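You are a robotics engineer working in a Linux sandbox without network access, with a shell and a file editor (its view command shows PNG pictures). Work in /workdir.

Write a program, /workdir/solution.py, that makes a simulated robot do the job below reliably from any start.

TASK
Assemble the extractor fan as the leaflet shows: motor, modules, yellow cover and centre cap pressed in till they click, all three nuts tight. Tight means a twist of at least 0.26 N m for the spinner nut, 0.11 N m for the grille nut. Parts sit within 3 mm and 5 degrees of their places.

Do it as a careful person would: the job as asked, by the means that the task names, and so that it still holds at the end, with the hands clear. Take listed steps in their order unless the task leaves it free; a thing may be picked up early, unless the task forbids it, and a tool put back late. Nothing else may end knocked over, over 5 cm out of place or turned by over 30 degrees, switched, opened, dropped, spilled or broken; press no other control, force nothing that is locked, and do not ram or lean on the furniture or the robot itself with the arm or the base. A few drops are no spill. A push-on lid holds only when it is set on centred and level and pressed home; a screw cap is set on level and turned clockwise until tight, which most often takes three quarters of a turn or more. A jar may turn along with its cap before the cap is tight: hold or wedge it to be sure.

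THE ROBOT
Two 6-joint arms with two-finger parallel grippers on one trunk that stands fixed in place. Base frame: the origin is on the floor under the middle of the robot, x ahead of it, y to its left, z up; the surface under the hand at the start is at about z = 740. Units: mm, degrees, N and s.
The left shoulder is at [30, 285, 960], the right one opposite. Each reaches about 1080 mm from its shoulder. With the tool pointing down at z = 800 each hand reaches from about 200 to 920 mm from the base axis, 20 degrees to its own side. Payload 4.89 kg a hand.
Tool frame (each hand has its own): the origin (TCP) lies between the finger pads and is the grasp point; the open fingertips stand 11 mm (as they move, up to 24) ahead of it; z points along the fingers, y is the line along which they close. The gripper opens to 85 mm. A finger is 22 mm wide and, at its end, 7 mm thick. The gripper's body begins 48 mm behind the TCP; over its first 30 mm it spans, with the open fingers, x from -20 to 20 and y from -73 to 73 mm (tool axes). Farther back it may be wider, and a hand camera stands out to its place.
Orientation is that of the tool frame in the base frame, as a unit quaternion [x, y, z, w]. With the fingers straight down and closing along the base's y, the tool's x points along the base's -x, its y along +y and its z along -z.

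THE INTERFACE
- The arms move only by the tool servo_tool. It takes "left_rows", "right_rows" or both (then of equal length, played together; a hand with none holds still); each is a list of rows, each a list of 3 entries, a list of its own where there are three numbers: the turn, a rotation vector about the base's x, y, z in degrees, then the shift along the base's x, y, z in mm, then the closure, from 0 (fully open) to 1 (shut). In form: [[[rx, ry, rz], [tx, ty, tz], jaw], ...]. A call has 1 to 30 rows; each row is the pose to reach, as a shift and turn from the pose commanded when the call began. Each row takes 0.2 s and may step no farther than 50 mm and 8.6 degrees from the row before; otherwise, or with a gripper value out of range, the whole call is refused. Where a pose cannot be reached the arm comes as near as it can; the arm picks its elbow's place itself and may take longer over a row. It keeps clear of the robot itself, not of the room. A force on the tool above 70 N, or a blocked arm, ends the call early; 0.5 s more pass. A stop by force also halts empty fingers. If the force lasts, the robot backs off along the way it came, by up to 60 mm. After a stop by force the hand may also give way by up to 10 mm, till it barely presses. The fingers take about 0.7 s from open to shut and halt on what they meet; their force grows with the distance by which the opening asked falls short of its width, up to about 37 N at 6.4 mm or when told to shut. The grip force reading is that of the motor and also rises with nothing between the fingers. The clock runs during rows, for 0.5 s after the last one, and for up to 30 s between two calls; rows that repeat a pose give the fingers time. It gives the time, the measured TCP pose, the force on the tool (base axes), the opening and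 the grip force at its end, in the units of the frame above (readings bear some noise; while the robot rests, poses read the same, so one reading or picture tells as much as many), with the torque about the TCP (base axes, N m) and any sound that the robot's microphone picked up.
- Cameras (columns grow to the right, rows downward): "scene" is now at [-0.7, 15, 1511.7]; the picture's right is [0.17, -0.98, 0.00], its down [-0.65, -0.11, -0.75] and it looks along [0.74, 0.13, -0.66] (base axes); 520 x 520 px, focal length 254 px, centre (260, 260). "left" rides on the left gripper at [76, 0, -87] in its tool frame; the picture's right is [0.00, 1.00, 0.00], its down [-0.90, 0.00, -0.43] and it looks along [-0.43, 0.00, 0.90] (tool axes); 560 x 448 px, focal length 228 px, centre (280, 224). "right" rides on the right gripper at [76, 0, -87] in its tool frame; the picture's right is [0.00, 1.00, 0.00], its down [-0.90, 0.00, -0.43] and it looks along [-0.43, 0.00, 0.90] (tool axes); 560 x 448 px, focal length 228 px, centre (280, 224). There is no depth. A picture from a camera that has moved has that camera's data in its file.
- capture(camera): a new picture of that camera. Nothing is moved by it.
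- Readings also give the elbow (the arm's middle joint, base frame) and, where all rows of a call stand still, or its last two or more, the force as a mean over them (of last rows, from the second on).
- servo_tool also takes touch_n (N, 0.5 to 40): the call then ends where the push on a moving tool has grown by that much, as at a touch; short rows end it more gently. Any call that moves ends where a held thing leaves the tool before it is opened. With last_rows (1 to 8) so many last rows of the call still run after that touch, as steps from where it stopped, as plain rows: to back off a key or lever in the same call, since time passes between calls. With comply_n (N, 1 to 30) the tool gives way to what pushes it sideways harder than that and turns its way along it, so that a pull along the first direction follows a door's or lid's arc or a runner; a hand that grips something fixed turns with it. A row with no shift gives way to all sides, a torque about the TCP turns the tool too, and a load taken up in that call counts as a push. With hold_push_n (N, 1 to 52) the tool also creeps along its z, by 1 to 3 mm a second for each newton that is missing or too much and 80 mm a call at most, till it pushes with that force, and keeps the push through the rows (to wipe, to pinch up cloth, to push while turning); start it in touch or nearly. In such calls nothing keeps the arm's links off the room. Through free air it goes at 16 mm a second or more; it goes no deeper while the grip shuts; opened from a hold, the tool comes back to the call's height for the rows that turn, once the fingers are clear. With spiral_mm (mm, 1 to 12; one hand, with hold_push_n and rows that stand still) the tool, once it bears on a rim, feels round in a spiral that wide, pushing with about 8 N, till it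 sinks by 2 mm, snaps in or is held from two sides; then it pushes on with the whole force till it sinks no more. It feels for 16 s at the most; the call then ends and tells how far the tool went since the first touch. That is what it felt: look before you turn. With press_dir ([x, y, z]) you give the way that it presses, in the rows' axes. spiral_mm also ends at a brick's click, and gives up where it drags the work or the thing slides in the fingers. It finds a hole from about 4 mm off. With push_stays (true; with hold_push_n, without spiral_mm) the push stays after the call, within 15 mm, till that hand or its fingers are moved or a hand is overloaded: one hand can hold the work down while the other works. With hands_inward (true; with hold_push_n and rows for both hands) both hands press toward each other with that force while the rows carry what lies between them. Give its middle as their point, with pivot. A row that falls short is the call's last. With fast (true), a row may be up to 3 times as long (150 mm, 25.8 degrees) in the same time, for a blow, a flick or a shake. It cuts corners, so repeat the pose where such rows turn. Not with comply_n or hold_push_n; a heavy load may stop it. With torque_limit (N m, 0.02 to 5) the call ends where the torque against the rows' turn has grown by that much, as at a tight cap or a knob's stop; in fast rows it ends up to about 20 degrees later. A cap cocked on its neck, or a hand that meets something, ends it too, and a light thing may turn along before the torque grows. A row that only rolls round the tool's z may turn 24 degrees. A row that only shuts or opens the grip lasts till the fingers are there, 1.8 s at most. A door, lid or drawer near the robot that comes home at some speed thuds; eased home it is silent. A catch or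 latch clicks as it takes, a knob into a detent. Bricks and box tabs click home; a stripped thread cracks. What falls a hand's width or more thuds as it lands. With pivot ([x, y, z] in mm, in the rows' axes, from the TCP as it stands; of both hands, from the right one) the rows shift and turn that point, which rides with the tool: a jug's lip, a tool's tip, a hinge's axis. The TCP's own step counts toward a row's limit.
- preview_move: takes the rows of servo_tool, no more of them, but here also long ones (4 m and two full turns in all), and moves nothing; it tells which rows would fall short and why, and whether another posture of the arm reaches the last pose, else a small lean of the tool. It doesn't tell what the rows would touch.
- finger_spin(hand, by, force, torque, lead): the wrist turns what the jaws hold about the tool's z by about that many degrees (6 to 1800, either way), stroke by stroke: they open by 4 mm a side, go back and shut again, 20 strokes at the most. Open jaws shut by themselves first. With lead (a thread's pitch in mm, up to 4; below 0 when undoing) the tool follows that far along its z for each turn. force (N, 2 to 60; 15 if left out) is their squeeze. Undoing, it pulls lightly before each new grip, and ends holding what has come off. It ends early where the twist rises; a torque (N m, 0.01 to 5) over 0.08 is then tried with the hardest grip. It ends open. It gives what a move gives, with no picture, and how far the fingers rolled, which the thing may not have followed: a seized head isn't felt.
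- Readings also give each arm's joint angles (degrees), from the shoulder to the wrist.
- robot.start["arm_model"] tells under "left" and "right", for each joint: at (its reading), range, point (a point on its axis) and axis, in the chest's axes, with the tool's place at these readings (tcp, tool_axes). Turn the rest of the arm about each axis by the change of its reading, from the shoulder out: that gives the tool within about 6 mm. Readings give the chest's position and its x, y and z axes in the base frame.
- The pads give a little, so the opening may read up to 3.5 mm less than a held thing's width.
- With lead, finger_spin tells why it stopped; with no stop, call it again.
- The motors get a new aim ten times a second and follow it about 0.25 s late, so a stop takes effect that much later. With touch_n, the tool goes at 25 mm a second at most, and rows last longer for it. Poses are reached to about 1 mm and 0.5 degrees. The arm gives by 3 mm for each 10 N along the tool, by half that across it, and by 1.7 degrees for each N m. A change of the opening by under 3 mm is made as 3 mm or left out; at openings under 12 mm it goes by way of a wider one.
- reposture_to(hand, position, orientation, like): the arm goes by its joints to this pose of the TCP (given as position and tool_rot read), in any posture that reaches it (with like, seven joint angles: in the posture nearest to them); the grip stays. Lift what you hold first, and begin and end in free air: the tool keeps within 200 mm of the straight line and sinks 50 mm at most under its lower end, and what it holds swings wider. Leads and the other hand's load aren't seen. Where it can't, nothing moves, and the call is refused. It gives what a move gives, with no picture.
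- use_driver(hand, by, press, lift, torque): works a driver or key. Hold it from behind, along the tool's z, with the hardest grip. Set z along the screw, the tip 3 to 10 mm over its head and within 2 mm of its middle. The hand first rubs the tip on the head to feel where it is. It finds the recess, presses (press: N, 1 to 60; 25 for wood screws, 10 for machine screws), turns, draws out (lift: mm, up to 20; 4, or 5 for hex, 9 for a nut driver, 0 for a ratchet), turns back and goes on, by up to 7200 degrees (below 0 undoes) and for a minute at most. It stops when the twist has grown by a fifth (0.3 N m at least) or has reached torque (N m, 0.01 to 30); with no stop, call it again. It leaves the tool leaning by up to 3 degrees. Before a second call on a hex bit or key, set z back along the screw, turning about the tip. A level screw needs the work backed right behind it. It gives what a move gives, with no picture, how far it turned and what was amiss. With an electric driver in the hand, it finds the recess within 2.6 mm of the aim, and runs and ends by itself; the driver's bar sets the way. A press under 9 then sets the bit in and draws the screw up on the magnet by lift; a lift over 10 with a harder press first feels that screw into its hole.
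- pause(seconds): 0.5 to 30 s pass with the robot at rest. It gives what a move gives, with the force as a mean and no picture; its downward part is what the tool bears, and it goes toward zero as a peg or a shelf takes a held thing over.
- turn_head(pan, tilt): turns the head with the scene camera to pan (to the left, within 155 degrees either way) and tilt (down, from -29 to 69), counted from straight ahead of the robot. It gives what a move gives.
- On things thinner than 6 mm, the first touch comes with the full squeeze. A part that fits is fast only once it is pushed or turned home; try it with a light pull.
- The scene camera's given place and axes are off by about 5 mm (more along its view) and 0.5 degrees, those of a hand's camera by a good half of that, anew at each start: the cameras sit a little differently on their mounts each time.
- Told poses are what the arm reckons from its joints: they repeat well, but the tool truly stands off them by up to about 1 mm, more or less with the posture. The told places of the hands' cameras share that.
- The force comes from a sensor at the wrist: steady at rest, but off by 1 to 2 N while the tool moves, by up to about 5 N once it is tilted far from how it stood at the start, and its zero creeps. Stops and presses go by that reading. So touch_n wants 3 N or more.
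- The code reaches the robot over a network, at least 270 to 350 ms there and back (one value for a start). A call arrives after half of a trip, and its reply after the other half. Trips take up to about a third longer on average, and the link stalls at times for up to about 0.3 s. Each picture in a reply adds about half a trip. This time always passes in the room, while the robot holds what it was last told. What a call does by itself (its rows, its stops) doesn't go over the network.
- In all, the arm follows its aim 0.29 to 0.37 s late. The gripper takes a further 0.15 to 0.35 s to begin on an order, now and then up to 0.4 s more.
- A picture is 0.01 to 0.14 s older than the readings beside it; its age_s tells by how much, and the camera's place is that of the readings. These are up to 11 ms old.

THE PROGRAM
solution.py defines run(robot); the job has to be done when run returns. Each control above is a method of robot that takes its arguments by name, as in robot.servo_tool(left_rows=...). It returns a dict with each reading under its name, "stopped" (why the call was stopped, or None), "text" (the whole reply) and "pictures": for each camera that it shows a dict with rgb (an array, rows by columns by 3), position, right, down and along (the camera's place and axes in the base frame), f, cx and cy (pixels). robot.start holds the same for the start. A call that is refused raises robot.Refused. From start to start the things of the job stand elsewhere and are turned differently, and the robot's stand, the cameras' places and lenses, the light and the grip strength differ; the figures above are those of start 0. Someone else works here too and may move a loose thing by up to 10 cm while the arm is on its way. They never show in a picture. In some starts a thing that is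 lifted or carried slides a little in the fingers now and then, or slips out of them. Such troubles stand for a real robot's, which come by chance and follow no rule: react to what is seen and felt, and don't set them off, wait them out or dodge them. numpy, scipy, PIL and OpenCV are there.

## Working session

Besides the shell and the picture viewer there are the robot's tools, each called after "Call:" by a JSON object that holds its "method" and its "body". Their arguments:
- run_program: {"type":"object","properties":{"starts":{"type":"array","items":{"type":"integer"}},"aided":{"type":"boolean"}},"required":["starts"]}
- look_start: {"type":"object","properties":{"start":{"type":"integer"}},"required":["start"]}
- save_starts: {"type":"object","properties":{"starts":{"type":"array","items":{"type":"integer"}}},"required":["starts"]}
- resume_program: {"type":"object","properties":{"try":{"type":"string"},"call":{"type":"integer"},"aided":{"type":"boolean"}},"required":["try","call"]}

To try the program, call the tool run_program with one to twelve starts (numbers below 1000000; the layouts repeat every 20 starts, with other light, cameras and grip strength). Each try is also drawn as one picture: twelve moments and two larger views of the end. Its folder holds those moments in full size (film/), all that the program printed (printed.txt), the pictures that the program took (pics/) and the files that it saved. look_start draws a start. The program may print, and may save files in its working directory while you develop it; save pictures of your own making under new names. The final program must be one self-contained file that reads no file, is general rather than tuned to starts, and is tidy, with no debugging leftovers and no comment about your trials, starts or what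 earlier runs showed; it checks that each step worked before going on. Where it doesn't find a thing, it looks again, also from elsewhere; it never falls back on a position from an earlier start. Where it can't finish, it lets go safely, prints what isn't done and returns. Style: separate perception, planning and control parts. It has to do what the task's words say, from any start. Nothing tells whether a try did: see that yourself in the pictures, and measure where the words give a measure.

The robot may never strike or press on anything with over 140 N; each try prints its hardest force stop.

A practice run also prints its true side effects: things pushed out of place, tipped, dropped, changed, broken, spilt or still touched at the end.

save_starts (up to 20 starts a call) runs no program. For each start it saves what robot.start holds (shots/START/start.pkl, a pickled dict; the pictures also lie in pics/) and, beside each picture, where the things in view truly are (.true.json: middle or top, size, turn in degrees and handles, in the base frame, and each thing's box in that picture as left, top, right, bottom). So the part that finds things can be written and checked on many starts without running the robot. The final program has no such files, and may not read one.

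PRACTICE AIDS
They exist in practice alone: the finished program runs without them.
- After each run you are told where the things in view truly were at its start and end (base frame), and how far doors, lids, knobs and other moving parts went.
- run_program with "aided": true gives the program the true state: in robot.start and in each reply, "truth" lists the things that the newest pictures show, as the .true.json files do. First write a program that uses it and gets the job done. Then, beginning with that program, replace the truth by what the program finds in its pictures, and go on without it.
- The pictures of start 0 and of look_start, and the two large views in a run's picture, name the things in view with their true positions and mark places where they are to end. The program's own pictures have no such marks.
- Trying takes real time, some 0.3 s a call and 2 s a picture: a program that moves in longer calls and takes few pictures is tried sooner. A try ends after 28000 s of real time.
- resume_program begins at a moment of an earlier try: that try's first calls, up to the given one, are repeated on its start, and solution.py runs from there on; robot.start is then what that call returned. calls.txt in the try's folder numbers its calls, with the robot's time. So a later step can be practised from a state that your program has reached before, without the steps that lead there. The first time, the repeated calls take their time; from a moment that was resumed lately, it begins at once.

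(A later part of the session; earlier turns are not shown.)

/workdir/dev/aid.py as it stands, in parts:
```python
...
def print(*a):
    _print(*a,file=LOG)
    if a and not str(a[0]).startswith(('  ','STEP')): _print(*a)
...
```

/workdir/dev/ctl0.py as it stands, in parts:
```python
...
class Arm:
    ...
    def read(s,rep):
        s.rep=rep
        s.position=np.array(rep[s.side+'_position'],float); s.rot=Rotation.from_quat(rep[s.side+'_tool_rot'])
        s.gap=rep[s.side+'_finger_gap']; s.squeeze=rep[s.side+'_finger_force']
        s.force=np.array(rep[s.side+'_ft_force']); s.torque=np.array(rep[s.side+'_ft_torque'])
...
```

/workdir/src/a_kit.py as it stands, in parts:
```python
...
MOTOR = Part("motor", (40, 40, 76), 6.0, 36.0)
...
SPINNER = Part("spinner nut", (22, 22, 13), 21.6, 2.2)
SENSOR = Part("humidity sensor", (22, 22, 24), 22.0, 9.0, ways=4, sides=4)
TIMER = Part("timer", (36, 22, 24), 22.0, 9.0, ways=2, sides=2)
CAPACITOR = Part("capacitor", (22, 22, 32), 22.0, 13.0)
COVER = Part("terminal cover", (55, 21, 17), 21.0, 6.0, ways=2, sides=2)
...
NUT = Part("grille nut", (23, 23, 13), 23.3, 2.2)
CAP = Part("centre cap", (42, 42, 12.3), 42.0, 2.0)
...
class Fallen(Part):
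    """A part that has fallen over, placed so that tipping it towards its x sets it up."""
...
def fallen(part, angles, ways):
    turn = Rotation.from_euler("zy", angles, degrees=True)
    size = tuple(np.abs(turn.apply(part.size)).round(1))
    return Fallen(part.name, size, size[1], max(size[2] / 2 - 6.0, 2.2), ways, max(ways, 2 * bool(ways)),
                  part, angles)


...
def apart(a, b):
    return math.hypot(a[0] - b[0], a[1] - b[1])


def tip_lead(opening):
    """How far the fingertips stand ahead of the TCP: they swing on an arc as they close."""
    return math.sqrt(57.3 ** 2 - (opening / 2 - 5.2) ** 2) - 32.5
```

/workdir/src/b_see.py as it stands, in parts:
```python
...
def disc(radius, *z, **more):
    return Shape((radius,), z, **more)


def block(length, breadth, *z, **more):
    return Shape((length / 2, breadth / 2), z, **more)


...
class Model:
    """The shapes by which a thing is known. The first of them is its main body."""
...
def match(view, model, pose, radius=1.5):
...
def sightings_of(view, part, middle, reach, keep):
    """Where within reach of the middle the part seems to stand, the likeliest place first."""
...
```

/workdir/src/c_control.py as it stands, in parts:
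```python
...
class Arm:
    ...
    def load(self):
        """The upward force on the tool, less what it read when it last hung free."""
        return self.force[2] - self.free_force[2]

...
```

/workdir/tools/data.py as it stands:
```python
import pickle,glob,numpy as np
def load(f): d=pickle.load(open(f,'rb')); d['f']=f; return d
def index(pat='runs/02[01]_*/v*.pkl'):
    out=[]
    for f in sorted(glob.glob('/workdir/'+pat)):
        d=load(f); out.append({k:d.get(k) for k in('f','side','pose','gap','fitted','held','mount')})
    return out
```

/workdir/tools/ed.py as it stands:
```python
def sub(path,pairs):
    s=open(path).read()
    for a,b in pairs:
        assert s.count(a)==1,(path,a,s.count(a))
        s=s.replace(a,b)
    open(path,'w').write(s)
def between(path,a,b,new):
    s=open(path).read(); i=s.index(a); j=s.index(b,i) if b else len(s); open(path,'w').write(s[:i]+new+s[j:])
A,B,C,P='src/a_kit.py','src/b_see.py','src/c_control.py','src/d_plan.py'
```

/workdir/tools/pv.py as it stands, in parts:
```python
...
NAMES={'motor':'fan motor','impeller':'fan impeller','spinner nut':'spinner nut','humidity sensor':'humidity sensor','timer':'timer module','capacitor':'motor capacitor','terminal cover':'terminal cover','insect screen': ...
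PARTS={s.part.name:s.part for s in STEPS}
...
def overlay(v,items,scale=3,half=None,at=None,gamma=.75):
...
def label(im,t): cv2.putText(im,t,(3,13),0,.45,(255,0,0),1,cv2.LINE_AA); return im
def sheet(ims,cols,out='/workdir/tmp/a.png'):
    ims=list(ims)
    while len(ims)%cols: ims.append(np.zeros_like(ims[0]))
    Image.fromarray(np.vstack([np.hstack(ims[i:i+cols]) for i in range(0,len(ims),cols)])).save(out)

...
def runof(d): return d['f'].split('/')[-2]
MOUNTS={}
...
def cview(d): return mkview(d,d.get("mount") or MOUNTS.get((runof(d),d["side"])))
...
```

Call:
{"method": "run_program", "body": {"starts": [48,56,39,41,42,43,45,30], "aided": true}}

```text
start 48: the program ran to its end; ended at 119 s after 43 calls; force stops 0; side effects: none; picture: runs/026_start48/film.png
truly, at the start (base frame, mm): fan housing middle [518.0, 44.0, 802.0], turned -154.0 degrees; fan impeller middle [677.0, -218.0, 760.0], turned -90.0 degrees; motor capacitor middle [555.0, -350.0, 760.0], turned -90.0 degrees; insect screen middle [510.0, 320.0, 753.0], turned -90.0 degrees; front grille middle [675.0, 320.0, 778.0], turned -90.0 degrees; fan motor middle [690.0, -375.0, 782.0], turned -90.0 degrees; spinner nut middle [615.0, -385.0, 750.0], turned -90.0 degrees; timer module middle [565.0, -200.0, 756.0], turned -90.0 degrees; humidity sensor middle [553.0, -265.0, 756.0], turned -90.0 degrees; terminal cover middle [490.0, -215.0, 752.0], turned -90.0 degrees; grille nut middle [490.0, -305.0, 750.0], turned -90.0 degrees; grille nut middle [490.0, -380.0, 750.0], turned -90.0 degrees; centre cap middle [641.0, -311.0, 750.0], turned 46.0 degrees; module tray middle [595.0, -290.0, 745.0], turned -90.0 degrees; green parts tray middle [615.0, 320.0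, 745.0], turned -90.0 degrees; fan leaflet middle [879.0, -28.0, 873.0], turned -93.0 degrees
truly, at the end (base frame, mm): fan housing middle [518.0, 44.0, 802.0], turned -154.0 degrees; fan impeller middle [677.0, -218.0, 760.0], turned -90.0 degrees; motor capacitor middle [555.0, -350.0, 760.0], turned -90.0 degrees; insect screen middle [510.0, 320.0, 753.0], turned -90.0 degrees; front grille middle [675.0, 320.0, 778.0], turned -90.0 degrees; fan motor middle [690.0, -375.0, 782.0], turned -90.0 degrees; spinner nut middle [615.0, -385.0, 750.0], turned -90.0 degrees; timer module middle [565.0, -200.0, 756.0], turned -90.0 degrees; humidity sensor middle [553.0, -265.0, 756.0], turned -90.0 degrees; terminal cover middle [490.0, -215.0, 752.0], turned -90.0 degrees; grille nut middle [490.0, -305.0, 750.0], turned -90.0 degrees; centre cap middle [269.0, 29.0, 746.0], turned -45.0 degrees; green parts tray middle [615.0, 320.0, 745.0], turned -90.0 degrees; module tray middle [595.0, -290.0, 745.0], turned -90.0 degrees
SPOT [267.11368966   0.        ]
TIP centre cap [(180, [1.0, 29.0])]

start 56: the program ran to its end; ended at 1407 s after 625 calls; force stops 0; side effects: none; picture: runs/026_start56/film.png
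truly, at the start (base frame, mm): fan housing middle [776.0, -7.0, 802.0], turned -170.0 degrees; fan impeller middle [883.0, -237.0, 760.0], turned -93.0 degrees; motor capacitor middle [754.0, -362.0, 760.0], turned -93.0 degrees; insect screen middle [738.0, 370.0, 753.0], turned -96.0 degrees; front grille middle [902.0, 353.0, 778.0], turned -96.0 degrees; fan motor middle [888.0, -394.0, 782.0], turned -93.0 degrees; spinner nut middle [812.0, -400.0, 750.0], turned -93.0 degrees; timer module middle [772.0, -213.0, 756.0], turned -93.0 degrees; humidity sensor middle [757.0, -277.0, 756.0], turned -93.0 degrees; terminal cover middle [697.0, -224.0, 752.0], turned -93.0 degrees; grille nut middle [692.0, -314.0, 750.0], turned -93.0 degrees; grille nut middle [688.0, -389.0, 750.0], turned -93.0 degrees; centre cap middle [816.0, -325.0, 750.0], turned -93.0 degrees; module tray middle [797.0, -304.0, 745.0], turned -93.0 degrees
truly, at the end (base frame, mm): fan housing middle [776.0, -7.0, 802.0], turned -170.0 degrees; fan impeller middle [883.0, -237.0, 760.0], turned -93.0 degrees; motor capacitor middle [754.0, -362.0, 760.0], turned -103.0 degrees; insect screen middle [738.0, 370.0, 753.0], turned -96.0 degrees; front grille middle [902.0, 353.0, 778.0], turned -96.0 degrees; fan motor middle [888.0, -394.0, 782.0], turned 65.0 degrees; spinner nut middle [813.0, -400.0, 750.0], turned -86.0 degrees; timer module middle [772.0, -214.0, 756.0], turned 86.0 degrees; humidity sensor middle [757.0, -277.0, 756.0], turned -2.0 degrees; terminal cover middle [697.0, -224.0, 752.0], turned 87.0 degrees; grille nut middle [692.0, -313.0, 750.0], turned -90.0 degrees; grille nut middle [688.0, -389.0, 750.0], turned -93.0 degrees; centre cap middle [524.0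, 26.0, 746.0], turned 91.0 degrees; module tray middle [797.0, -304.0, 745.0], turned -93.0 degrees
SPOT [525.39140118   0.        ]
TIP motor [(90, [-8.0, 20.0]), (0, [1.0, -1.0])]
TIP timer [(90, [1.0, -1.0]), None, (90, [1.0, 0.0]), (0, [0.0, 0.0])]
TIP humidity sensor [(90, [1.0, 0.0]), None, (90, [0.0, 0.0]), (0, [0.0, 0.0])]
TIP terminal cover [(90, [1.0, -1.0]), (180, [0.0, -1.0]), (90, [1.0, 0.0]), (0, [1.0, 0.0])]
TIP capacitor [(90, [1.0, -1.0]), (180, [1.0, -1.0]), (90, [3.0, -1.0]), (0, [0.0, -1.0])]
TIP spinner nut [(90, [0.0, -1.0]), None, (90, [-2.0, 0.0]), (0, [1.0, 0.0])]
TIP grille nut [(90, [1.0, 0.0]), (180, [1.0, -1.0]), (90, [1.0, -1.0]), (0, [0.0, 0.0])]
TIP centre cap [(180, [-2.0, 26.0])]

start 39: the program ran to its end; ended at 906 s after 394 calls; force stops 0; side effects: none; picture: runs/026_start39/film.png
truly, at the start (base frame, mm): fan housing middle [784.0, 69.0, 802.0], turned 117.0 degrees; fan impeller middle [877.0, -169.0, 760.0], turned -90.0 degrees; motor capacitor middle [755.0, -300.0, 760.0], turned -90.0 degrees; insect screen middle [710.0, 370.0, 753.0], turned -90.0 degrees; front grille middle [875.0, 370.0, 778.0], turned -90.0 degrees; fan motor middle [890.0, -325.0, 782.0], turned -90.0 degrees; spinner nut middle [815.0, -335.0, 750.0], turned -90.0 degrees; timer module middle [765.0, -150.0, 756.0], turned -90.0 degrees; humidity sensor middle [753.0, -215.0, 756.0], turned -90.0 degrees; terminal cover middle [690.0, -165.0, 752.0], turned -90.0 degrees; grille nut middle [690.0, -255.0, 750.0], turned -90.0 degrees; grille nut middle [690.0, -330.0, 750.0], turned -90.0 degrees; centre cap middle [815.0, -260.0, 750.0], turned -90.0 degrees; green parts tray middle [815.0, 370.0, 745.0],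 turned -90.0 degrees; module tray middle [795.0, -240.0, 745.0], turned -90.0 degrees
truly, at the end (base frame, mm): fan housing middle [784.0, 69.0, 802.0], turned 117.0 degrees; fan impeller middle [877.0, -169.0, 760.0], turned -90.0 degrees; motor capacitor middle [755.0, -300.0, 760.0], turned -82.0 degrees; insect screen middle [710.0, 370.0, 753.0], turned -90.0 degrees; front grille middle [875.0, 370.0, 778.0], turned -90.0 degrees; fan motor middle [890.0, -326.0, 782.0], turned 83.0 degrees; spinner nut middle [535.0, 2.0, 751.0], turned -90.0 degrees; timer module middle [765.0, -150.0, 756.0], turned -90.0 degrees; humidity sensor middle [753.0, -215.0, 756.0], turned -1.0 degrees; terminal cover middle [691.0, -165.0, 752.0], turned 90.0 degrees; grille nut middle [690.0, -255.0, 750.0], turned -90.0 degrees; grille nut middle [690.0, -330.0, 750.0], turned -90.0 degrees; centre cap middle [815.0, -260.0, 750.0], turned -90.0 degrees; module tray middle [795.0, -240.0, 745.0], turned -90.0 degrees
SPOT [535.0600574   0.       ]
TIP motor [(90, [-3.0, 23.0]), (0, [-1.0, 1.0])]
TIP timer [(0, [-30.0, -51.0])]
TIP humidity sensor [(90, [-2.0, 2.0]), (180, [-1.0, 1.0]), (90, [-1.0, 1.0]), (0, [0.0, 2.0])]
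TIP terminal cover [(90, [-1.0, 1.0]), (180, [0.0, 1.0]), (90, [0.0, 1.0]), (0, [-1.0, 1.0])]
TIP capacitor [(90, [2.0, 1.0]), (180, [-1.0, 1.0]), (90, [1.0, 1.0]), (0, [0.0, 1.0])]
TIP spinner nut [(88, [0.0, 2.0])]

start 41: the program ran to its end; ended at 113 s after 43 calls; force stops 0; side effects: none; picture: runs/026_start41/film.png
truly, at the start (base frame, mm): fan housing middle [669.0, 61.0, 802.0], turned 9.0 degrees; fan impeller middle [827.0, -161.0, 760.0], turned -88.0 degrees; motor capacitor middle [711.0, -297.0, 760.0], turned -88.0 degrees; insect screen middle [686.0, 429.0, 753.0], turned -100.0 degrees; front grille middle [848.0, 401.0, 778.0], turned -100.0 degrees; fan motor middle [847.0, -317.0, 782.0], turned -88.0 degrees; spinner nut middle [772.0, -330.0, 750.0], turned -88.0 degrees; timer module middle [715.0, -147.0, 756.0], turned -88.0 degrees; humidity sensor middle [705.0, -212.0, 756.0], turned -88.0 degrees; terminal cover middle [640.0, -165.0, 752.0], turned -88.0 degrees; grille nut middle [644.0, -255.0, 750.0], turned -88.0 degrees; grille nut middle [647.0, -330.0, 750.0], turned -88.0 degrees; centre cap middle [769.0, -255.0, 750.0], turned -88.0 degrees; module tray middle [748.0, -236.0, 745.0], turned -88.0 degrees
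truly, at the end (base frame, mm): fan housing middle [669.0, 61.0, 802.0], turned 9.0 degrees; fan impeller middle [827.0, -161.0, 760.0], turned -88.0 degrees; motor capacitor middle [711.0, -297.0, 760.0], turned -88.0 degrees; insect screen middle [686.0, 429.0, 753.0], turned -100.0 degrees; front grille middle [848.0, 401.0, 778.0], turned -100.0 degrees; fan motor middle [847.0, -317.0, 782.0], turned -88.0 degrees; spinner nut middle [772.0, -330.0, 750.0], turned -88.0 degrees; timer module middle [715.0, -147.0, 756.0], turned -88.0 degrees; humidity sensor middle [705.0, -212.0, 756.0], turned -88.0 degrees; terminal cover middle [640.0, -165.0, 752.0], turned -88.0 degrees; grille nut middle [644.0, -255.0, 750.0], turned -88.0 degrees; grille nut middle [647.0, -330.0, 750.0], turned -88.0 degrees; centre cap middle [417.0, 29.0, 746.0], turned 86.0 degrees; module tray middle [748.0, -236.0, 745.0], turned -88.0 degrees; green parts tray middle [789.0, 411.0, 745.0], turned -100.0 degrees
SPOT [418.95975275   0.        ]
TIP centre cap [(180, [-1.0, 29.0])]

start 42: the program ran to its end; ended at 1103 s after 485 calls; force stops 0; side effects: none; picture: runs/026_start42/film.png
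truly, at the start (base frame, mm): fan housing middle [650.0, 85.0, 802.0], turned 65.0 degrees; fan impeller middle [776.0, -196.0, 760.0], turned -93.0 degrees; motor capacitor middle [647.0, -320.0, 760.0], turned -93.0 degrees; insect screen middle [610.0, 370.0, 753.0], turned -90.0 degrees; front grille middle [775.0, 370.0, 778.0], turned -90.0 degrees; fan motor middle [781.0, -353.0, 782.0], turned -93.0 degrees; spinner nut middle [705.0, -359.0, 750.0], turned -93.0 degrees; timer module middle [666.0, -171.0, 756.0], turned -93.0 degrees; humidity sensor middle [650.0, -235.0, 756.0], turned -93.0 degrees; terminal cover middle [590.0, -182.0, 752.0], turned -93.0 degrees; grille nut middle [585.0, -272.0, 750.0], turned -93.0 degrees; grille nut middle [581.0, -347.0, 750.0], turned -93.0 degrees; centre cap middle [709.0, -284.0, 750.0], turned -93.0 degrees; module tray middle [690.0, -263.0, 745.0], turned -93.0 degrees; green parts tray middle [715.0, 370.0, 745.0], turned -90.0 degrees; yellow t-shirt middle [983.0, -355.0, 776.0], its own corners (two of the hem, then the upper outer ends) [[904.0, -360.0, 745.0], [976.0, -352.0, 745.0], [1033.0, -454.0, 745.0], [928.0, -279.0, 745.0]], the middle of its top edge [1067.0, -378.0, 749.0], 21% lying open
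truly, at the end (base frame, mm): fan housing middle [650.0, 85.0, 802.0], turned 65.0 degrees; fan impeller middle [776.0, -196.0, 760.0], turned -93.0 degrees; motor capacitor middle [647.0, -320.0, 760.0], turned -63.0 degrees; insect screen middle [610.0, 370.0, 753.0], turned -90.0 degrees; front grille middle [775.0, 370.0, 778.0], turned -90.0 degrees; fan motor middle [780.0, -353.0, 782.0], turned 81.0 degrees; spinner nut middle [400.0, 1.0, 751.0], turned -91.0 degrees; timer module middle [666.0, -171.0, 756.0], turned 87.0 degrees; humidity sensor middle [650.0, -235.0, 756.0], turned -2.0 degrees; terminal cover middle [590.0, -182.0, 752.0], turned 86.0 degrees; grille nut middle [585.0, -272.0, 750.0], turned -93.0 degrees; grille nut middle [581.0, -347.0, 750.0], turned -93.0 degrees; centre cap middle [709.0, -284.0, 750.0], turned -93.0 degrees; green parts tray middle [715.0, 370.0, 745.0], turned -90.0 degrees; module tray middle [690.0, -263.0, 745.0], turned -93.0 degrees
SPOT [399.58316617   0.        ]
TIP motor [(90, [0.0, 21.0]), (0, [0.0, -1.0])]
TIP timer [(90, [0.0, -1.0]), None, (90, [1.0, 0.0]), (0, [-1.0, 0.0])]
TIP humidity sensor [(90, [0.0, -1.0]), (180, [0.0, -1.0]), (90, [0.0, -1.0]), (0, [0.0, 0.0])]
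TIP terminal cover [(90, [0.0, 0.0]), None, (90, [0.0, 0.0]), (0, [0.0, -1.0])]
TIP capacitor [(90, [2.0, -1.0]), (180, [0.0, -1.0]), (90, [-4.0, 0.0]), (0, [1.0, 0.0])]
TIP spinner nut [(90, [0.0, 0.0]), None, (88, [0.0, 1.0])]

start 43: the program ran to its end; ended at 119 s after 45 calls; force stops 0; side effects: none; picture: runs/026_start43/film.png
truly, at the start (base frame, mm): fan housing middle [580.0, 49.0, 802.0], turned -24.0 degrees; fan impeller middle [713.0, -233.0, 760.0], turned -92.0 degrees; motor capacitor middle [586.0, -360.0, 760.0], turned -92.0 degrees; insect screen middle [560.0, 320.0, 753.0], turned -90.0 degrees; front grille middle [725.0, 320.0, 778.0], turned -90.0 degrees; fan motor middle [720.0, -390.0, 782.0], turned -92.0 degrees; spinner nut middle [645.0, -397.0, 750.0], turned -92.0 degrees; timer module middle [601.0, -211.0, 756.0], turned -92.0 degrees; humidity sensor middle [606.0, -269.0, 756.0], turned -79.0 degrees; terminal cover middle [526.0, -223.0, 752.0], turned -92.0 degrees; grille nut middle [523.0, -313.0, 750.0], turned -92.0 degrees; grille nut middle [520.0, -388.0, 750.0], turned -92.0 degrees; centre cap middle [647.0, -322.0, 750.0], turned -92.0 degrees; module tray middle [628.0, -302.0, 745.0], turned -92.0 degrees; green parts tray middle [665.0, 320.0, 745.0], turned -90.0 degrees; yellow t-shirt middle [933.0, -406.0, 776.0], its own corners (two of the hem, then the upper outer ends) [[854.0, -410.0, 745.0], [926.0, -402.0, 745.0], [982.0, -504.0, 745.0], [878.0, -329.0, 745.0]], the middle of its top edge [1017.0, -429.0, 749.0], 21% lying open
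truly, at the end (base frame, mm): fan housing middle [580.0, 49.0, 802.0], turned -24.0 degrees; fan impeller middle [713.0, -233.0, 760.0], turned -92.0 degrees; motor capacitor middle [586.0, -360.0, 760.0], turned -92.0 degrees; insect screen middle [560.0, 320.0, 753.0], turned -90.0 degrees; front grille middle [725.0, 320.0, 778.0], turned -90.0 degrees; fan motor middle [720.0, -390.0, 782.0], turned -92.0 degrees; spinner nut middle [645.0, -397.0, 750.0], turned -92.0 degrees; timer module middle [601.0, -211.0, 756.0], turned -92.0 degrees; humidity sensor middle [606.0, -269.0, 756.0], turned -79.0 degrees; terminal cover middle [526.0, -223.0, 752.0], turned -92.0 degrees; grille nut middle [523.0, -313.0, 750.0], turned -92.0 degrees; grille nut middle [520.0, -388.0, 750.0], turned -92.0 degrees; centre cap middle [330.0, 31.0, 746.0], turned 100.0 degrees; green parts tray middle [665.0, 320.0, 745.0], turned -90.0 degrees
SPOT [330.23717458   0.        ]
TIP centre cap [(180, [0.0, 30.0])]

start 45: the program ran to its end; ended at 114 s after 43 calls; force stops 0; side effects: none; picture: runs/026_start45/film.png
truly, at the start (base frame, mm): fan housing middle [711.0, 104.0, 802.0], turned -90.0 degrees; fan impeller middle [835.0, -189.0, 760.0], turned -90.0 degrees; motor capacitor middle [713.0, -321.0, 760.0], turned -90.0 degrees; insect screen middle [660.0, 370.0, 753.0], turned -90.0 degrees; front grille middle [825.0, 370.0, 778.0], turned -90.0 degrees; fan motor middle [848.0, -346.0, 782.0], turned -90.0 degrees; spinner nut middle [773.0, -356.0, 750.0], turned -90.0 degrees; timer module middle [723.0, -171.0, 756.0], turned -90.0 degrees; humidity sensor middle [705.0, -227.0, 756.0], turned -72.0 degrees; terminal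 cover middle [648.0, -186.0, 752.0], turned -90.0 degrees; grille nut middle [648.0, -276.0, 750.0], turned -90.0 degrees; grille nut middle [648.0, -351.0, 750.0], turned -90.0 degrees; centre cap middle [773.0, -281.0, 750.0], turned -90.0 degrees; module tray middle [753.0, -261.0, 745.0], turned -90.0 degrees
truly, at the end (base frame, mm): fan housing middle [711.0, 104.0, 802.0], turned -90.0 degrees; fan impeller middle [835.0, -189.0, 760.0], turned -90.0 degrees; motor capacitor middle [713.0, -321.0, 760.0], turned -90.0 degrees; insect screen middle [660.0, 370.0, 753.0], turned -90.0 degrees; front grille middle [825.0, 370.0, 778.0], turned -90.0 degrees; fan motor middle [848.0, -346.0, 782.0], turned -90.0 degrees; spinner nut middle [773.0, -356.0, 750.0], turned -90.0 degrees; timer module middle [723.0, -171.0, 756.0], turned -90.0 degrees; humidity sensor middle [705.0, -227.0, 756.0], turned -72.0 degrees; terminal cover middle [648.0, -186.0, 752.0], turned -90.0 degrees; grille nut middle [648.0, -276.0, 750.0], turned -90.0 degrees; grille nut middle [648.0, -351.0, 750.0], turned -90.0 degrees; centre cap middle [460.0, 29.0, 746.0], turned 92.0 degrees; green parts tray middle [765.0, 370.0, 745.0], turned -90.0 degrees; module tray middle [753.0, -261.0, 745.0], turned -90.0 degrees
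SPOT [461.70432954   0.        ]
TIP centre cap [(180, [-1.0, 28.0])]

start 30: the program ran to its end; ended at 114 s after 43 calls; force stops 0; side effects: none; picture: runs/026_start30/film.png
truly, at the start (base frame, mm): fan housing middle [619.0, -7.0, 802.0], turned -74.0 degrees; fan impeller middle [720.0, -253.0, 760.0], turned -87.0 degrees; motor capacitor middle [606.0, -391.0, 760.0], turned -87.0 degrees; insect screen middle [555.0, 291.0, 753.0], turned -94.0 degrees; front grille middle [720.0, 280.0, 778.0], turned -94.0 degrees; fan motor middle [742.0, -408.0, 782.0], turned -87.0 degrees; spinner nut middle [668.0, -422.0, 750.0], turned -87.0 degrees; timer module middle [607.0, -241.0, 756.0], turned -87.0 degrees; humidity sensor middle [599.0, -306.0, 756.0], turned -87.0 degrees; terminal cover middle [533.0, -260.0, 752.0], turned -87.0 degrees; grille nut middle [539.0, -350.0, 750.0], turned -87.0 degrees; grille nut middle [543.0, -425.0, 750.0], turned -87.0 degrees; centre cap middle [664.0, -347.0, 750.0], turned -87.0 degrees; module tray middle [642.0, -329.0, 745.0], turned -87.0 degrees; green parts tray middle [660.0, 284.0, 745.0], turned -94.0 degrees; fan leaflet middle [916.0, -79.0, 873.0], turned -89.0 degrees
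truly, at the end (base frame, mm): fan housing middle [619.0, -7.0, 802.0], turned -74.0 degrees; fan impeller middle [720.0, -253.0, 760.0], turned -87.0 degrees; motor capacitor middle [606.0, -391.0, 760.0], turned -87.0 degrees; insect screen middle [555.0, 291.0, 753.0], turned -94.0 degrees; front grille middle [720.0, 280.0, 778.0], turned -94.0 degrees; fan motor middle [742.0, -408.0, 782.0], turned -87.0 degrees; timer module middle [607.0, -241.0, 756.0], turned -87.0 degrees; humidity sensor middle [599.0, -306.0, 756.0], turned -87.0 degrees; terminal cover middle [533.0, -260.0, 752.0], turned -87.0 degrees; grille nut middle [539.0, -350.0, 750.0], turned -87.0 degrees; grille nut middle [543.0, -425.0, 750.0], turned -87.0 degrees; centre cap middle [373.0, 28.0, 746.0], turned 89.0 degrees; green parts tray middle [660.0, 284.0, 745.0], turned -94.0 degrees; module tray middle [642.0, -329.0, 745.0], turned -87.0 degrees
SPOT [368.95214266   0.        ]
TIP centre cap [(180, [4.0, 28.0])]
```

```bash
cd /workdir
cat > tmp/t31.py <<'E'
exec(open('/workdir/tools/pv.py').read())
ims=[]
for f in sorted(glob.glob('runs/026_*/v*.pkl')+glob.glob('runs/025_start47/v*.pkl')):
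    d=pickle.load(open(f,'rb')); d['f']=f
    if 'lie' not in d or d['pose'][2]>900: continue
    n,k=d['lie']
    if (n=='centre cap' or (k in(2,4) and n in('terminal cover','spinner nut','grille nut','humidity sensor'))) and abs(d['pose'][3]-90)<5:
        v=cview(d); at=np.array([*d['pose'][:2],755.]) 
        if n=='centre cap': at[1]+=28
        ims.append((n,k,label(overlay(v,[],3,30,at),f"{f[14:16]} {n[-5:]} {k}")))
ims.sort(key=lambda x:x[:2]); sheet([i[2] for i in ims],7)
E
./py tmp/t31.py
```

```text
(no output)
```

View /workdir/tmp/a.png

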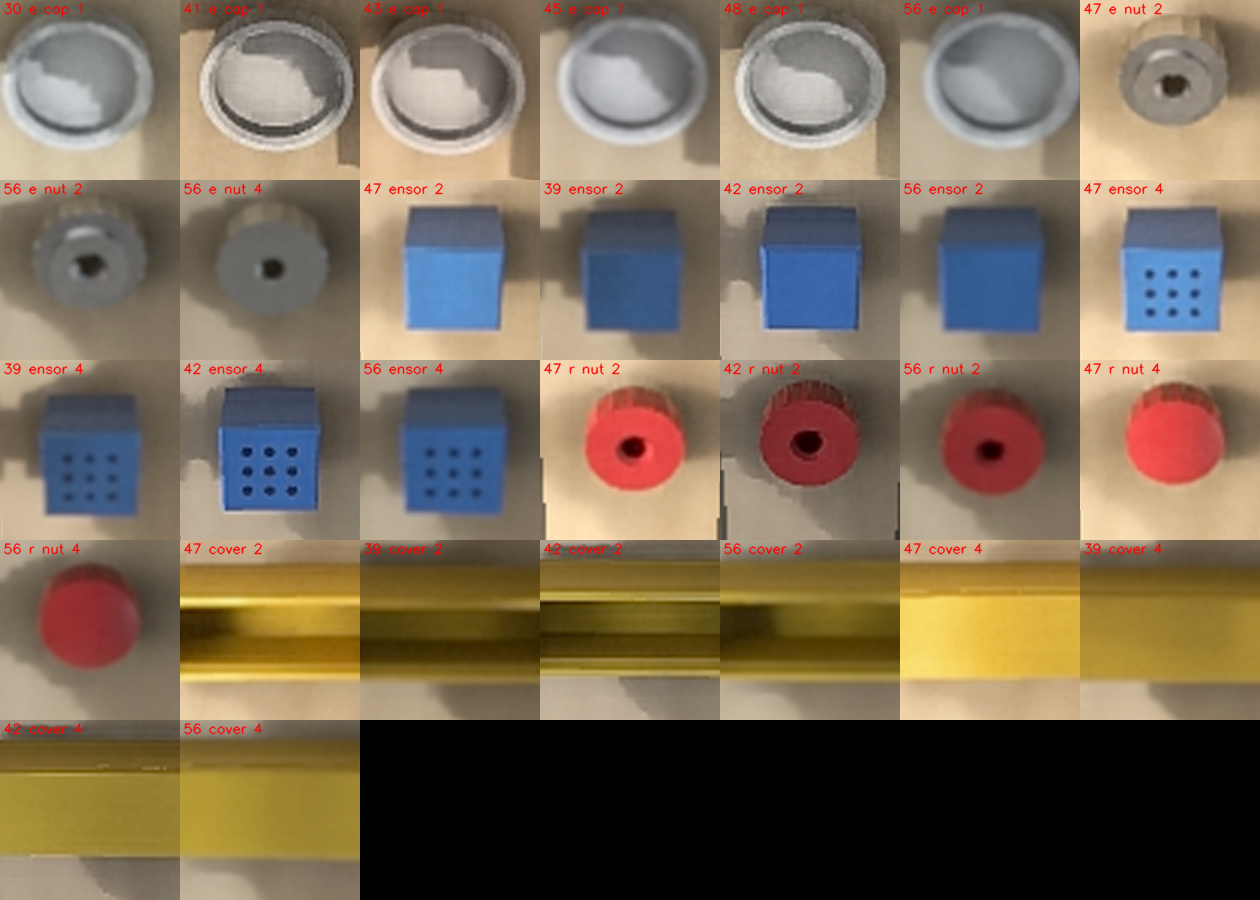

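```bash
cd /workdir; cat > tmp/e.py <<'E'
exec(open('tools/ed.py').read())
between(A,"def fallen(part, angles, ways):","@dataclass(frozen=True)\nclass Step",'''def fallen(part, angles, ways):
    """The part turned by these angles. It looks alike when it lies round in so many ways."""
    size = tuple(np.abs(Rotation.from_euler("zy", angles, degrees=True).apply(part.size)).round(1))
    return Fallen(part.name, size, size[1], max(size[2] / 2 - 6.0, 2.2), ways, ways and max(ways, 2),
                  part, angles)


ON_SIDE, ON_HEAD, ON_LONG_SIDE, ON_BACK = (0, -90), (0, 180), (90, -90), (90, 180)
UPTURNED = {part: fallen(part, ON_HEAD, 0) for part in (SPINNER, CAPACITOR, NUT, CAP)}
UPTURNED[COVER] = fallen(COVER, ON_BACK, 2)
FALLEN = (*UPTURNED.values(), fallen(MOTOR, ON_SIDE, 1),
          *(fallen(part, ON_SIDE, 4) for part in (SENSOR, TIMER)),
          *(fallen(part, ON_SIDE, 2) for part in (SPINNER, CAPACITOR, NUT)),
          *(fallen(part, ON_LONG_SIDE, 2) for part in (TIMER, COVER)))


def lies_of(part):
    """The ways in which the part may come to lie when it falls."""
    return [part] + [lie for lie in FALLEN if lie.upright is part]


''')
between(B,"# What only a part's top shows","HOUSING = (",'''# Small features which tell that a part lies this way up and no other.
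MARKS = {
    SENSOR: Model(*(disc(1.2, 24.0, at=(x, y)) for x in (-5.0, 0.0, 5.0) for y in (-5.0, 0.0, 5.0))),
    TIMER: Model(disc(5.8, 25.4)),
    CAPACITOR: Model(disc(8.6, 32.4)),
    UPTURNED[SPINNER]: Model(disc(2.75, 12.8)),
    UPTURNED[COVER]: Model(block(14.0, 48.0, 17.0)),
    UPTURNED[NUT]: Model(disc(7.7, 13.2)),
    UPTURNED[CAP]: Model(disc(16.6, 12.0)),
}

''')
E
./py tmp/e.py
cat > tmp/t32.py <<'E'
exec(open('/workdir/tools/pv.py').read())
import multiprocessing as mp
def cases():
    for f in sorted(glob.glob('runs/02[56]_*/v*.pkl')+glob.glob('runs/02[124]_*/v*.pkl')):
        yield f
def kind(lie): return 'up' if not isinstance(lie,Fallen) else {ON_SIDE:'side',ON_HEAD:'head',ON_LONG_SIDE:'long',ON_BACK:'head'}[lie.angles]
def label_of(d):
    if d['held'] or d['pose'][2]>880: return None
    if 'lie' in d:
        part=PARTS[d['lie'][0]]; k=d['lie'][1]
        T=[t for t in d['truth'] if t['name']==NAMES[part.name] and apart(t['centre'],d['pose'])<40]
        if not T and k!=2: return None
        tilt=T[0]['tilt'] if T else 180
        return part,tilt,(np.array(T[0]['centre'][:2],float) if T else d['pose'][:2]),T[0]['size'] if T else None
    T=[t for t in d['truth'] if t['name'] in NAMES.values() and apart(t['centre'],d['pose'])<12 and t['foot_top_z'][0]<748]
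    if not T: return None
    part=PARTS[[k for k,v in NAMES.items() if v==T[0]['name']][0]]
    if d['pose'][2]-tip_lead(d['gap'])<T[0]['foot_top_z'][1]+8 or d['gap']<15 or len(lies_of(part))<2: return None
    return part,T[0]['tilt'],np.array(T[0]['centre'][:2],float),T[0]['size']
def work(f):
    d=pickle.load(open(f,'rb')); d['f']=f; L=label_of(d)
    if L is None or d.get('mount') is None and (runof(d),d['side']) not in MOUNTS: return None
    part,tilt,at,size=L; v=cview(d); out={}
    for lie in lies_of(part):
        s=sightings_of(v,lie,at,22. if part is MOTOR else 10.,2)
        if s:
            m=match(v,MARKS[lie],s[0].pose) if lie in MARKS else None
            out[kind(lie)]=(round(s[0].score,2),None if m is None else round(m.score,2))
    return f[5:],part.name,tilt,size,out
if __name__=='__main__':
    with mp.Pool(8) as p: R=[r for r in p.map(work,list(cases()),8) if r]
    pickle.dump(R,open('tmp/lies.pkl','wb')); print(len(R))
E
nproc; time ./py tmp/t32.py
cat > tmp/t33.py <<'E'
import pickle,numpy as np,collections,sys
R=pickle.load(open('tmp/lies.pkl','rb'))
G=collections.defaultdict(list)
for f,n,tilt,size,o in R: G[n,int(round(tilt/90))*90].append((f,o,size))
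for key in sorted(G):
    print(key,len(G[key]))
    for k in ('up','side','long','head'):
        s=[o[k][0] if k in o else 0 for f,o,_ in G[key]]; m=[o[k][1] for f,o,_ in G[key] if k in o and o[k][1] is not None]
        if any(s): print('   ',k,'score',np.percentile(s,[0,10,50,90,100]).round(2),'mark',np.percentile(m,[0,10,50,90,100]).round(2) if m else '')
E
./py tmp/t33.py
```

```text
2
697
('capacitor', 0) 53
    up score [0.69 0.75 0.83 0.88 0.93] mark [0.89 0.92 0.96 0.98 0.99]
    side score [0.   0.   0.   0.44 0.47] mark 
    head score [0.64 0.7  0.79 0.86 0.91] mark 
('capacitor', 90) 30
    side score [0.   0.49 0.61 0.73 0.75] mark 
    head score [0.   0.   0.   0.   0.45] mark 
('capacitor', 180) 12
    up score [0.43 0.45 0.5  0.61 0.69] mark [0.04 0.05 0.1  0.15 0.24]
    side score [0.   0.   0.   0.   0.47] mark 
    head score [0.58 0.64 0.7  0.84 0.89] mark 
('centre cap', 0) 46
    up score [0.68 0.77 0.84 0.88 0.92] mark 
    head score [0.69 0.74 0.82 0.88 0.89] mark [0.   0.01 0.02 0.04 0.05]
('centre cap', 180) 18
    up score [0.45 0.47 0.55 0.64 0.65] mark 
    head score [0.56 0.56 0.63 0.75 0.77] mark [0.4  0.43 0.51 0.57 0.6 ]
('grille nut', 0) 73
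    up score [0.55 0.69 0.8  0.86 0.89] mark 
    head score [0.44 0.55 0.62 0.67 0.71] mark [0.   0.   0.01 0.04 0.07]
('grille nut', 90) 15
    side score [0.   0.   0.5  0.58 0.65] mark 
('grille nut', 180) 6
    up score [0.   0.   0.52 0.62 0.66] mark 
    head score [0.   0.   0.52 0.69 0.72] mark [0.2  0.22 0.28 0.38 0.41]
('humidity sensor', 0) 54
    up score [0.6  0.67 0.77 0.84 0.89] mark [0.4  0.51 0.76 0.88 0.93]
    side score [0.5  0.54 0.64 0.73 0.77] mark 
('humidity sensor', 90) 33
    up score [0.   0.52 0.65 0.76 0.8 ] mark [0.   0.   0.01 0.01 0.02]
    side score [0.   0.   0.5  0.73 0.83] mark 
('humidity sensor', 180) 14
    up score [0.54 0.62 0.7  0.78 0.81] mark [0.   0.   0.01 0.02 0.02]
    side score [0.   0.52 0.59 0.67 0.68] mark 
('motor', 0) 53
    up score [0.45 0.5  0.63 0.73 0.78] mark 
('motor', 90) 15
    side score [0.   0.48 0.6  0.68 0.72] mark 
('spinner nut', 0) 49
    up score [0.73 0.76 0.83 0.88 0.91] mark 
    side score [0.   0.   0.   0.   0.49] mark 
    head score [0.72 0.75 0.82 0.88 0.93] mark [0.   0.01 0.04 0.08 0.13]
('spinner nut', 90) 19
    up score [0.   0.   0.   0.   0.49] mark 
    side score [0.47 0.57 0.7  0.83 0.87] mark 
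    head score [0.   0.   0.   0.45 0.5 ] mark [0.01 0.01 0.03 0.04 0.04]
('spinner nut', 180) 10
    up score [0.67 0.71 0.77 0.8  0.8 ] mark 
    side score [0.   0.   0.   0.42 0.43] mark 
    head score [0.69 0.74 0.83 0.86 0.86] mark [0.4  0.41 0.54 0.71 0.91]
('terminal cover', 0) 53
    up score [0.69 0.79 0.89 0.94 0.96] mark 
    long score [0.   0.   0.   0.47 0.53] mark 
    head score [0.69 0.8  0.9  0.93 0.94] mark [0.   0.   0.02 0.03 0.06]
('terminal cover', 90) 24
    up score [0.   0.   0.44 0.49 0.56] mark 
    long score [0.62 0.66 0.76 0.85 0.9 ] mark 
    head score [0.   0.   0.44 0.5  0.59] mark [0.07 0.07 0.24 0.46 0.72]
('terminal cover', 180) 23
    up score [0.61 0.69 0.82 0.89 0.95] mark 
    long score [0.   0.   0.58 0.74 0.82] mark 
    head score [0.61 0.69 0.8  0.88 0.93] mark [0.02 0.09 0.24 0.43 0.63]
('timer', 0) 54
    up score [0.56 0.7  0.78 0.86 0.91] mark [0.73 0.79 0.88 0.94 0.97]
    side score [0.   0.   0.   0.3  0.47] mark 
    long score [0.   0.44 0.49 0.59 0.73] mark 
('timer', 90) 33
    up score [0.   0.   0.5  0.6  0.64] mark [0.   0.   0.01 0.02 0.03]
    side score [0.   0.   0.   0.48 0.66] mark 
    long score [0.   0.46 0.69 0.79 0.85] mark 
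('timer', 180) 10
    up score [0.5  0.51 0.58 0.62 0.67] mark [0.   0.01 0.01 0.02 0.03]
    side score [0.   0.   0.   0.05 0.46] mark 
    long score [0.   0.4  0.57 0.66 0.68] mark 
real	2m5.092s
user	3m43.700s
sys	0m5.826s
```

```bash
cd /workdir; cat > tmp/t34.py <<'E'
exec(open('/workdir/tools/pv.py').read())
R=pickle.load(open('tmp/lies.pkl','rb'))
def load(f):
    d=pickle.load(open('runs/'+f,'rb')); d['f']='runs/'+f; return cview(d)
V=[load(f) for f,n,t,s,o in R if n=='terminal cover' and t>170]
lie=UPTURNED[COVER]
PS=[sightings_of(v,lie,v.hand,14.,2)[0].pose for v in V]
for b in (12,13,14,15,16,17):
    print(b,[ (l,np.round(np.percentile([match(v,Model(block(b,l,17.0)),p).score for v,p in zip(V,PS)],[0,50]),2).tolist()) for l in (46,47,48,49,50,51)])
ims=[]
for f,n,t,s,o in R:
    if 60<t<120 and n in('capacitor','grille nut','motor','spinner nut','timer') and max([o[k][0] for k in o if k!='up']+[0])<.52 or (n=='grille nut' and t>170 and 'head' not in o):
        v=load(f); T=min([t for t in v.d['truth'] if t['name']==NAMES[n]],key=lambda t:apart(t['centre'],v.hand),default=None)
        at=np.array(T['centre'] if T else [*v.hand[:2],750.],float)
        ims.append(label(overlay(v,[],2,45,at),f"{f[:3]}{f[9:11]} {f[12:16]} {max([o[k][0] for k in o if k!='up']+[0])}"))
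sheet(ims,7)
E
./py tmp/t34.py
```

```text
12 [(46, [0.12, 0.38]), (47, [0.07, 0.33]), (48, [0.04, 0.3]), (49, [0.04, 0.32]), (50, [0.07, 0.31]), (51, [0.09, 0.37])]
13 [(46, [0.14, 0.34]), (47, [0.12, 0.3]), (48, [0.08, 0.28]), (49, [0.07, 0.28]), (50, [0.1, 0.33]), (51, [0.15, 0.33])]
14 [(46, [0.08, 0.32]), (47, [0.06, 0.29]), (48, [0.02, 0.25]), (49, [0.02, 0.27]), (50, [0.04, 0.29]), (51, [0.1, 0.34])]
15 [(46, [0.16, 0.28]), (47, [0.11, 0.25]), (48, [0.1, 0.24]), (49, [0.1, 0.24]), (50, [0.11, 0.29]), (51, [0.19, 0.28])]
16 [(46, [0.1, 0.43]), (47, [0.06, 0.41]), (48, [0.04, 0.41]), (49, [0.08, 0.39]), (50, [0.14, 0.44]), (51, [0.16, 0.49])]
17 [(46, [0.1, 0.66]), (47, [0.06, 0.61]), (48, [0.05, 0.61]), (49, [0.08, 0.63]), (50, [0.14, 0.71]), (51, [0.17, 0.76])]
```

View /workdir/tmp/a.png

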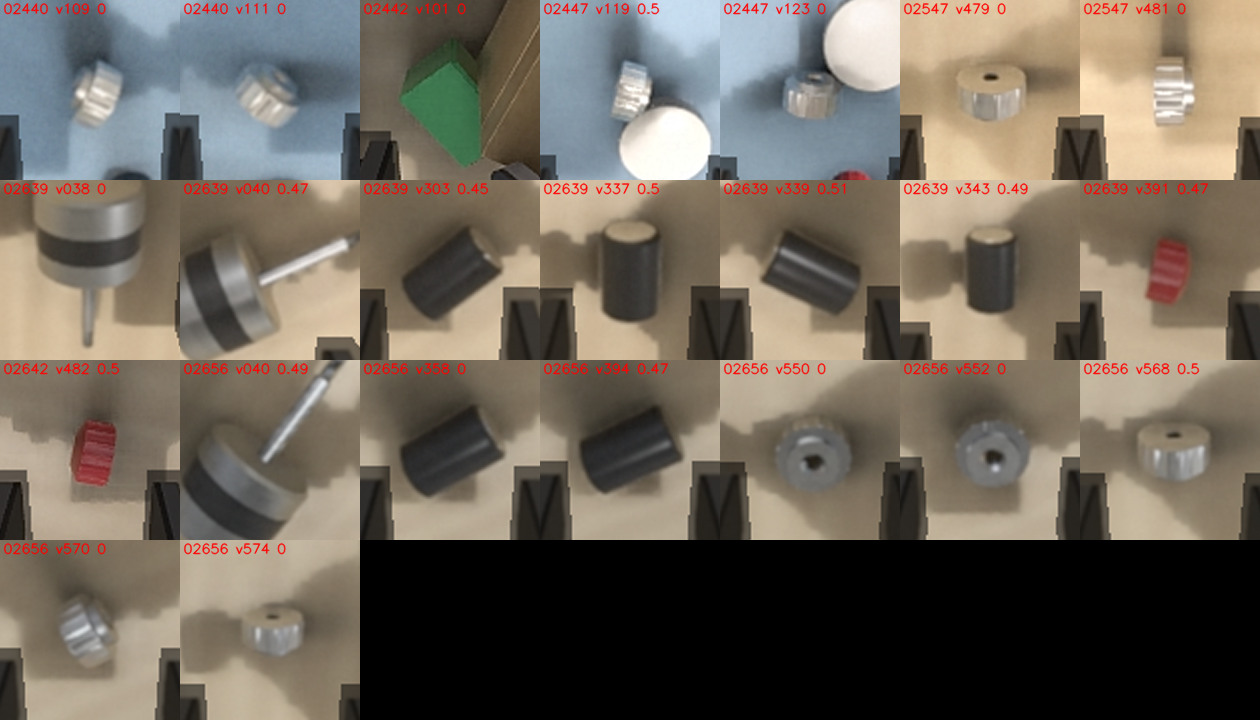

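```bash
cd /workdir; cat > tmp/t34.py <<'E'
exec(open('/workdir/tools/pv.py').read())
R=pickle.load(open('tmp/lies.pkl','rb'))
def load(f):
    d=pickle.load(open('runs/'+f,'rb')); d['f']='runs/'+f; return cview(d)
lie=UPTURNED[COVER]
V=[load(f) for f,n,t,s,o in R if n=='terminal cover' and t>170]
U=[load(f) for f,n,t,s,o in R if n=='terminal cover' and t<10][::2]
def fitall(V): return [sightings_of(v,lie,v.hand,14.,2)[0].pose for v in V]
PS,PU=fitall(V),fitall(U)
for b in (16.5,17,17.5,18):
    print(b,[ (l,np.round(np.percentile([match(v,Model(block(b,l,17.0)),p).score for v,p in zip(V,PS)],[0,10,50]),2).tolist(),round(max(match(v,Model(block(b,l,17.0)),p).score for v,p in zip(U,PU)),2)) for l in (50.5,51,51.5,52)])
ims=[label(overlay(v,[(Model(block(17,51,17.0)),p)],2,60,p+(0,0,10,0)),f"{match(v,Model(block(17,51,17.0)),p).score:.2f}") for v,p in zip(V,PS)]
sheet(ims[:20],5)
E
./py tmp/t34.py
```

```text
16.5 [(50.5, [0.15, 0.42, 0.65], np.float64(0.04)), (51, [0.16, 0.44, 0.69], np.float64(0.04)), (51.5, [0.16, 0.43, 0.68], np.float64(0.05)), (52, [0.14, 0.39, 0.65], np.float64(0.09))]
17 [(50.5, [0.15, 0.49, 0.75], np.float64(0.08)), (51, [0.17, 0.49, 0.76], np.float64(0.08)), (51.5, [0.17, 0.46, 0.73], np.float64(0.08)), (52, [0.15, 0.42, 0.7], np.float64(0.09))]
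17.5 [(50.5, [0.15, 0.48, 0.65], np.float64(0.12)), (51, [0.16, 0.47, 0.67], np.float64(0.11)), (51.5, [0.16, 0.45, 0.66], np.float64(0.12)), (52, [0.15, 0.43, 0.63], np.float64(0.13))]
18 [(50.5, [0.16, 0.37, 0.52], np.float64(0.17)), (51, [0.17, 0.38, 0.55], np.float64(0.17)), (51.5, [0.16, 0.35, 0.56], np.float64(0.18)), (52, [0.16, 0.33, 0.53], np.float64(0.19))]
```

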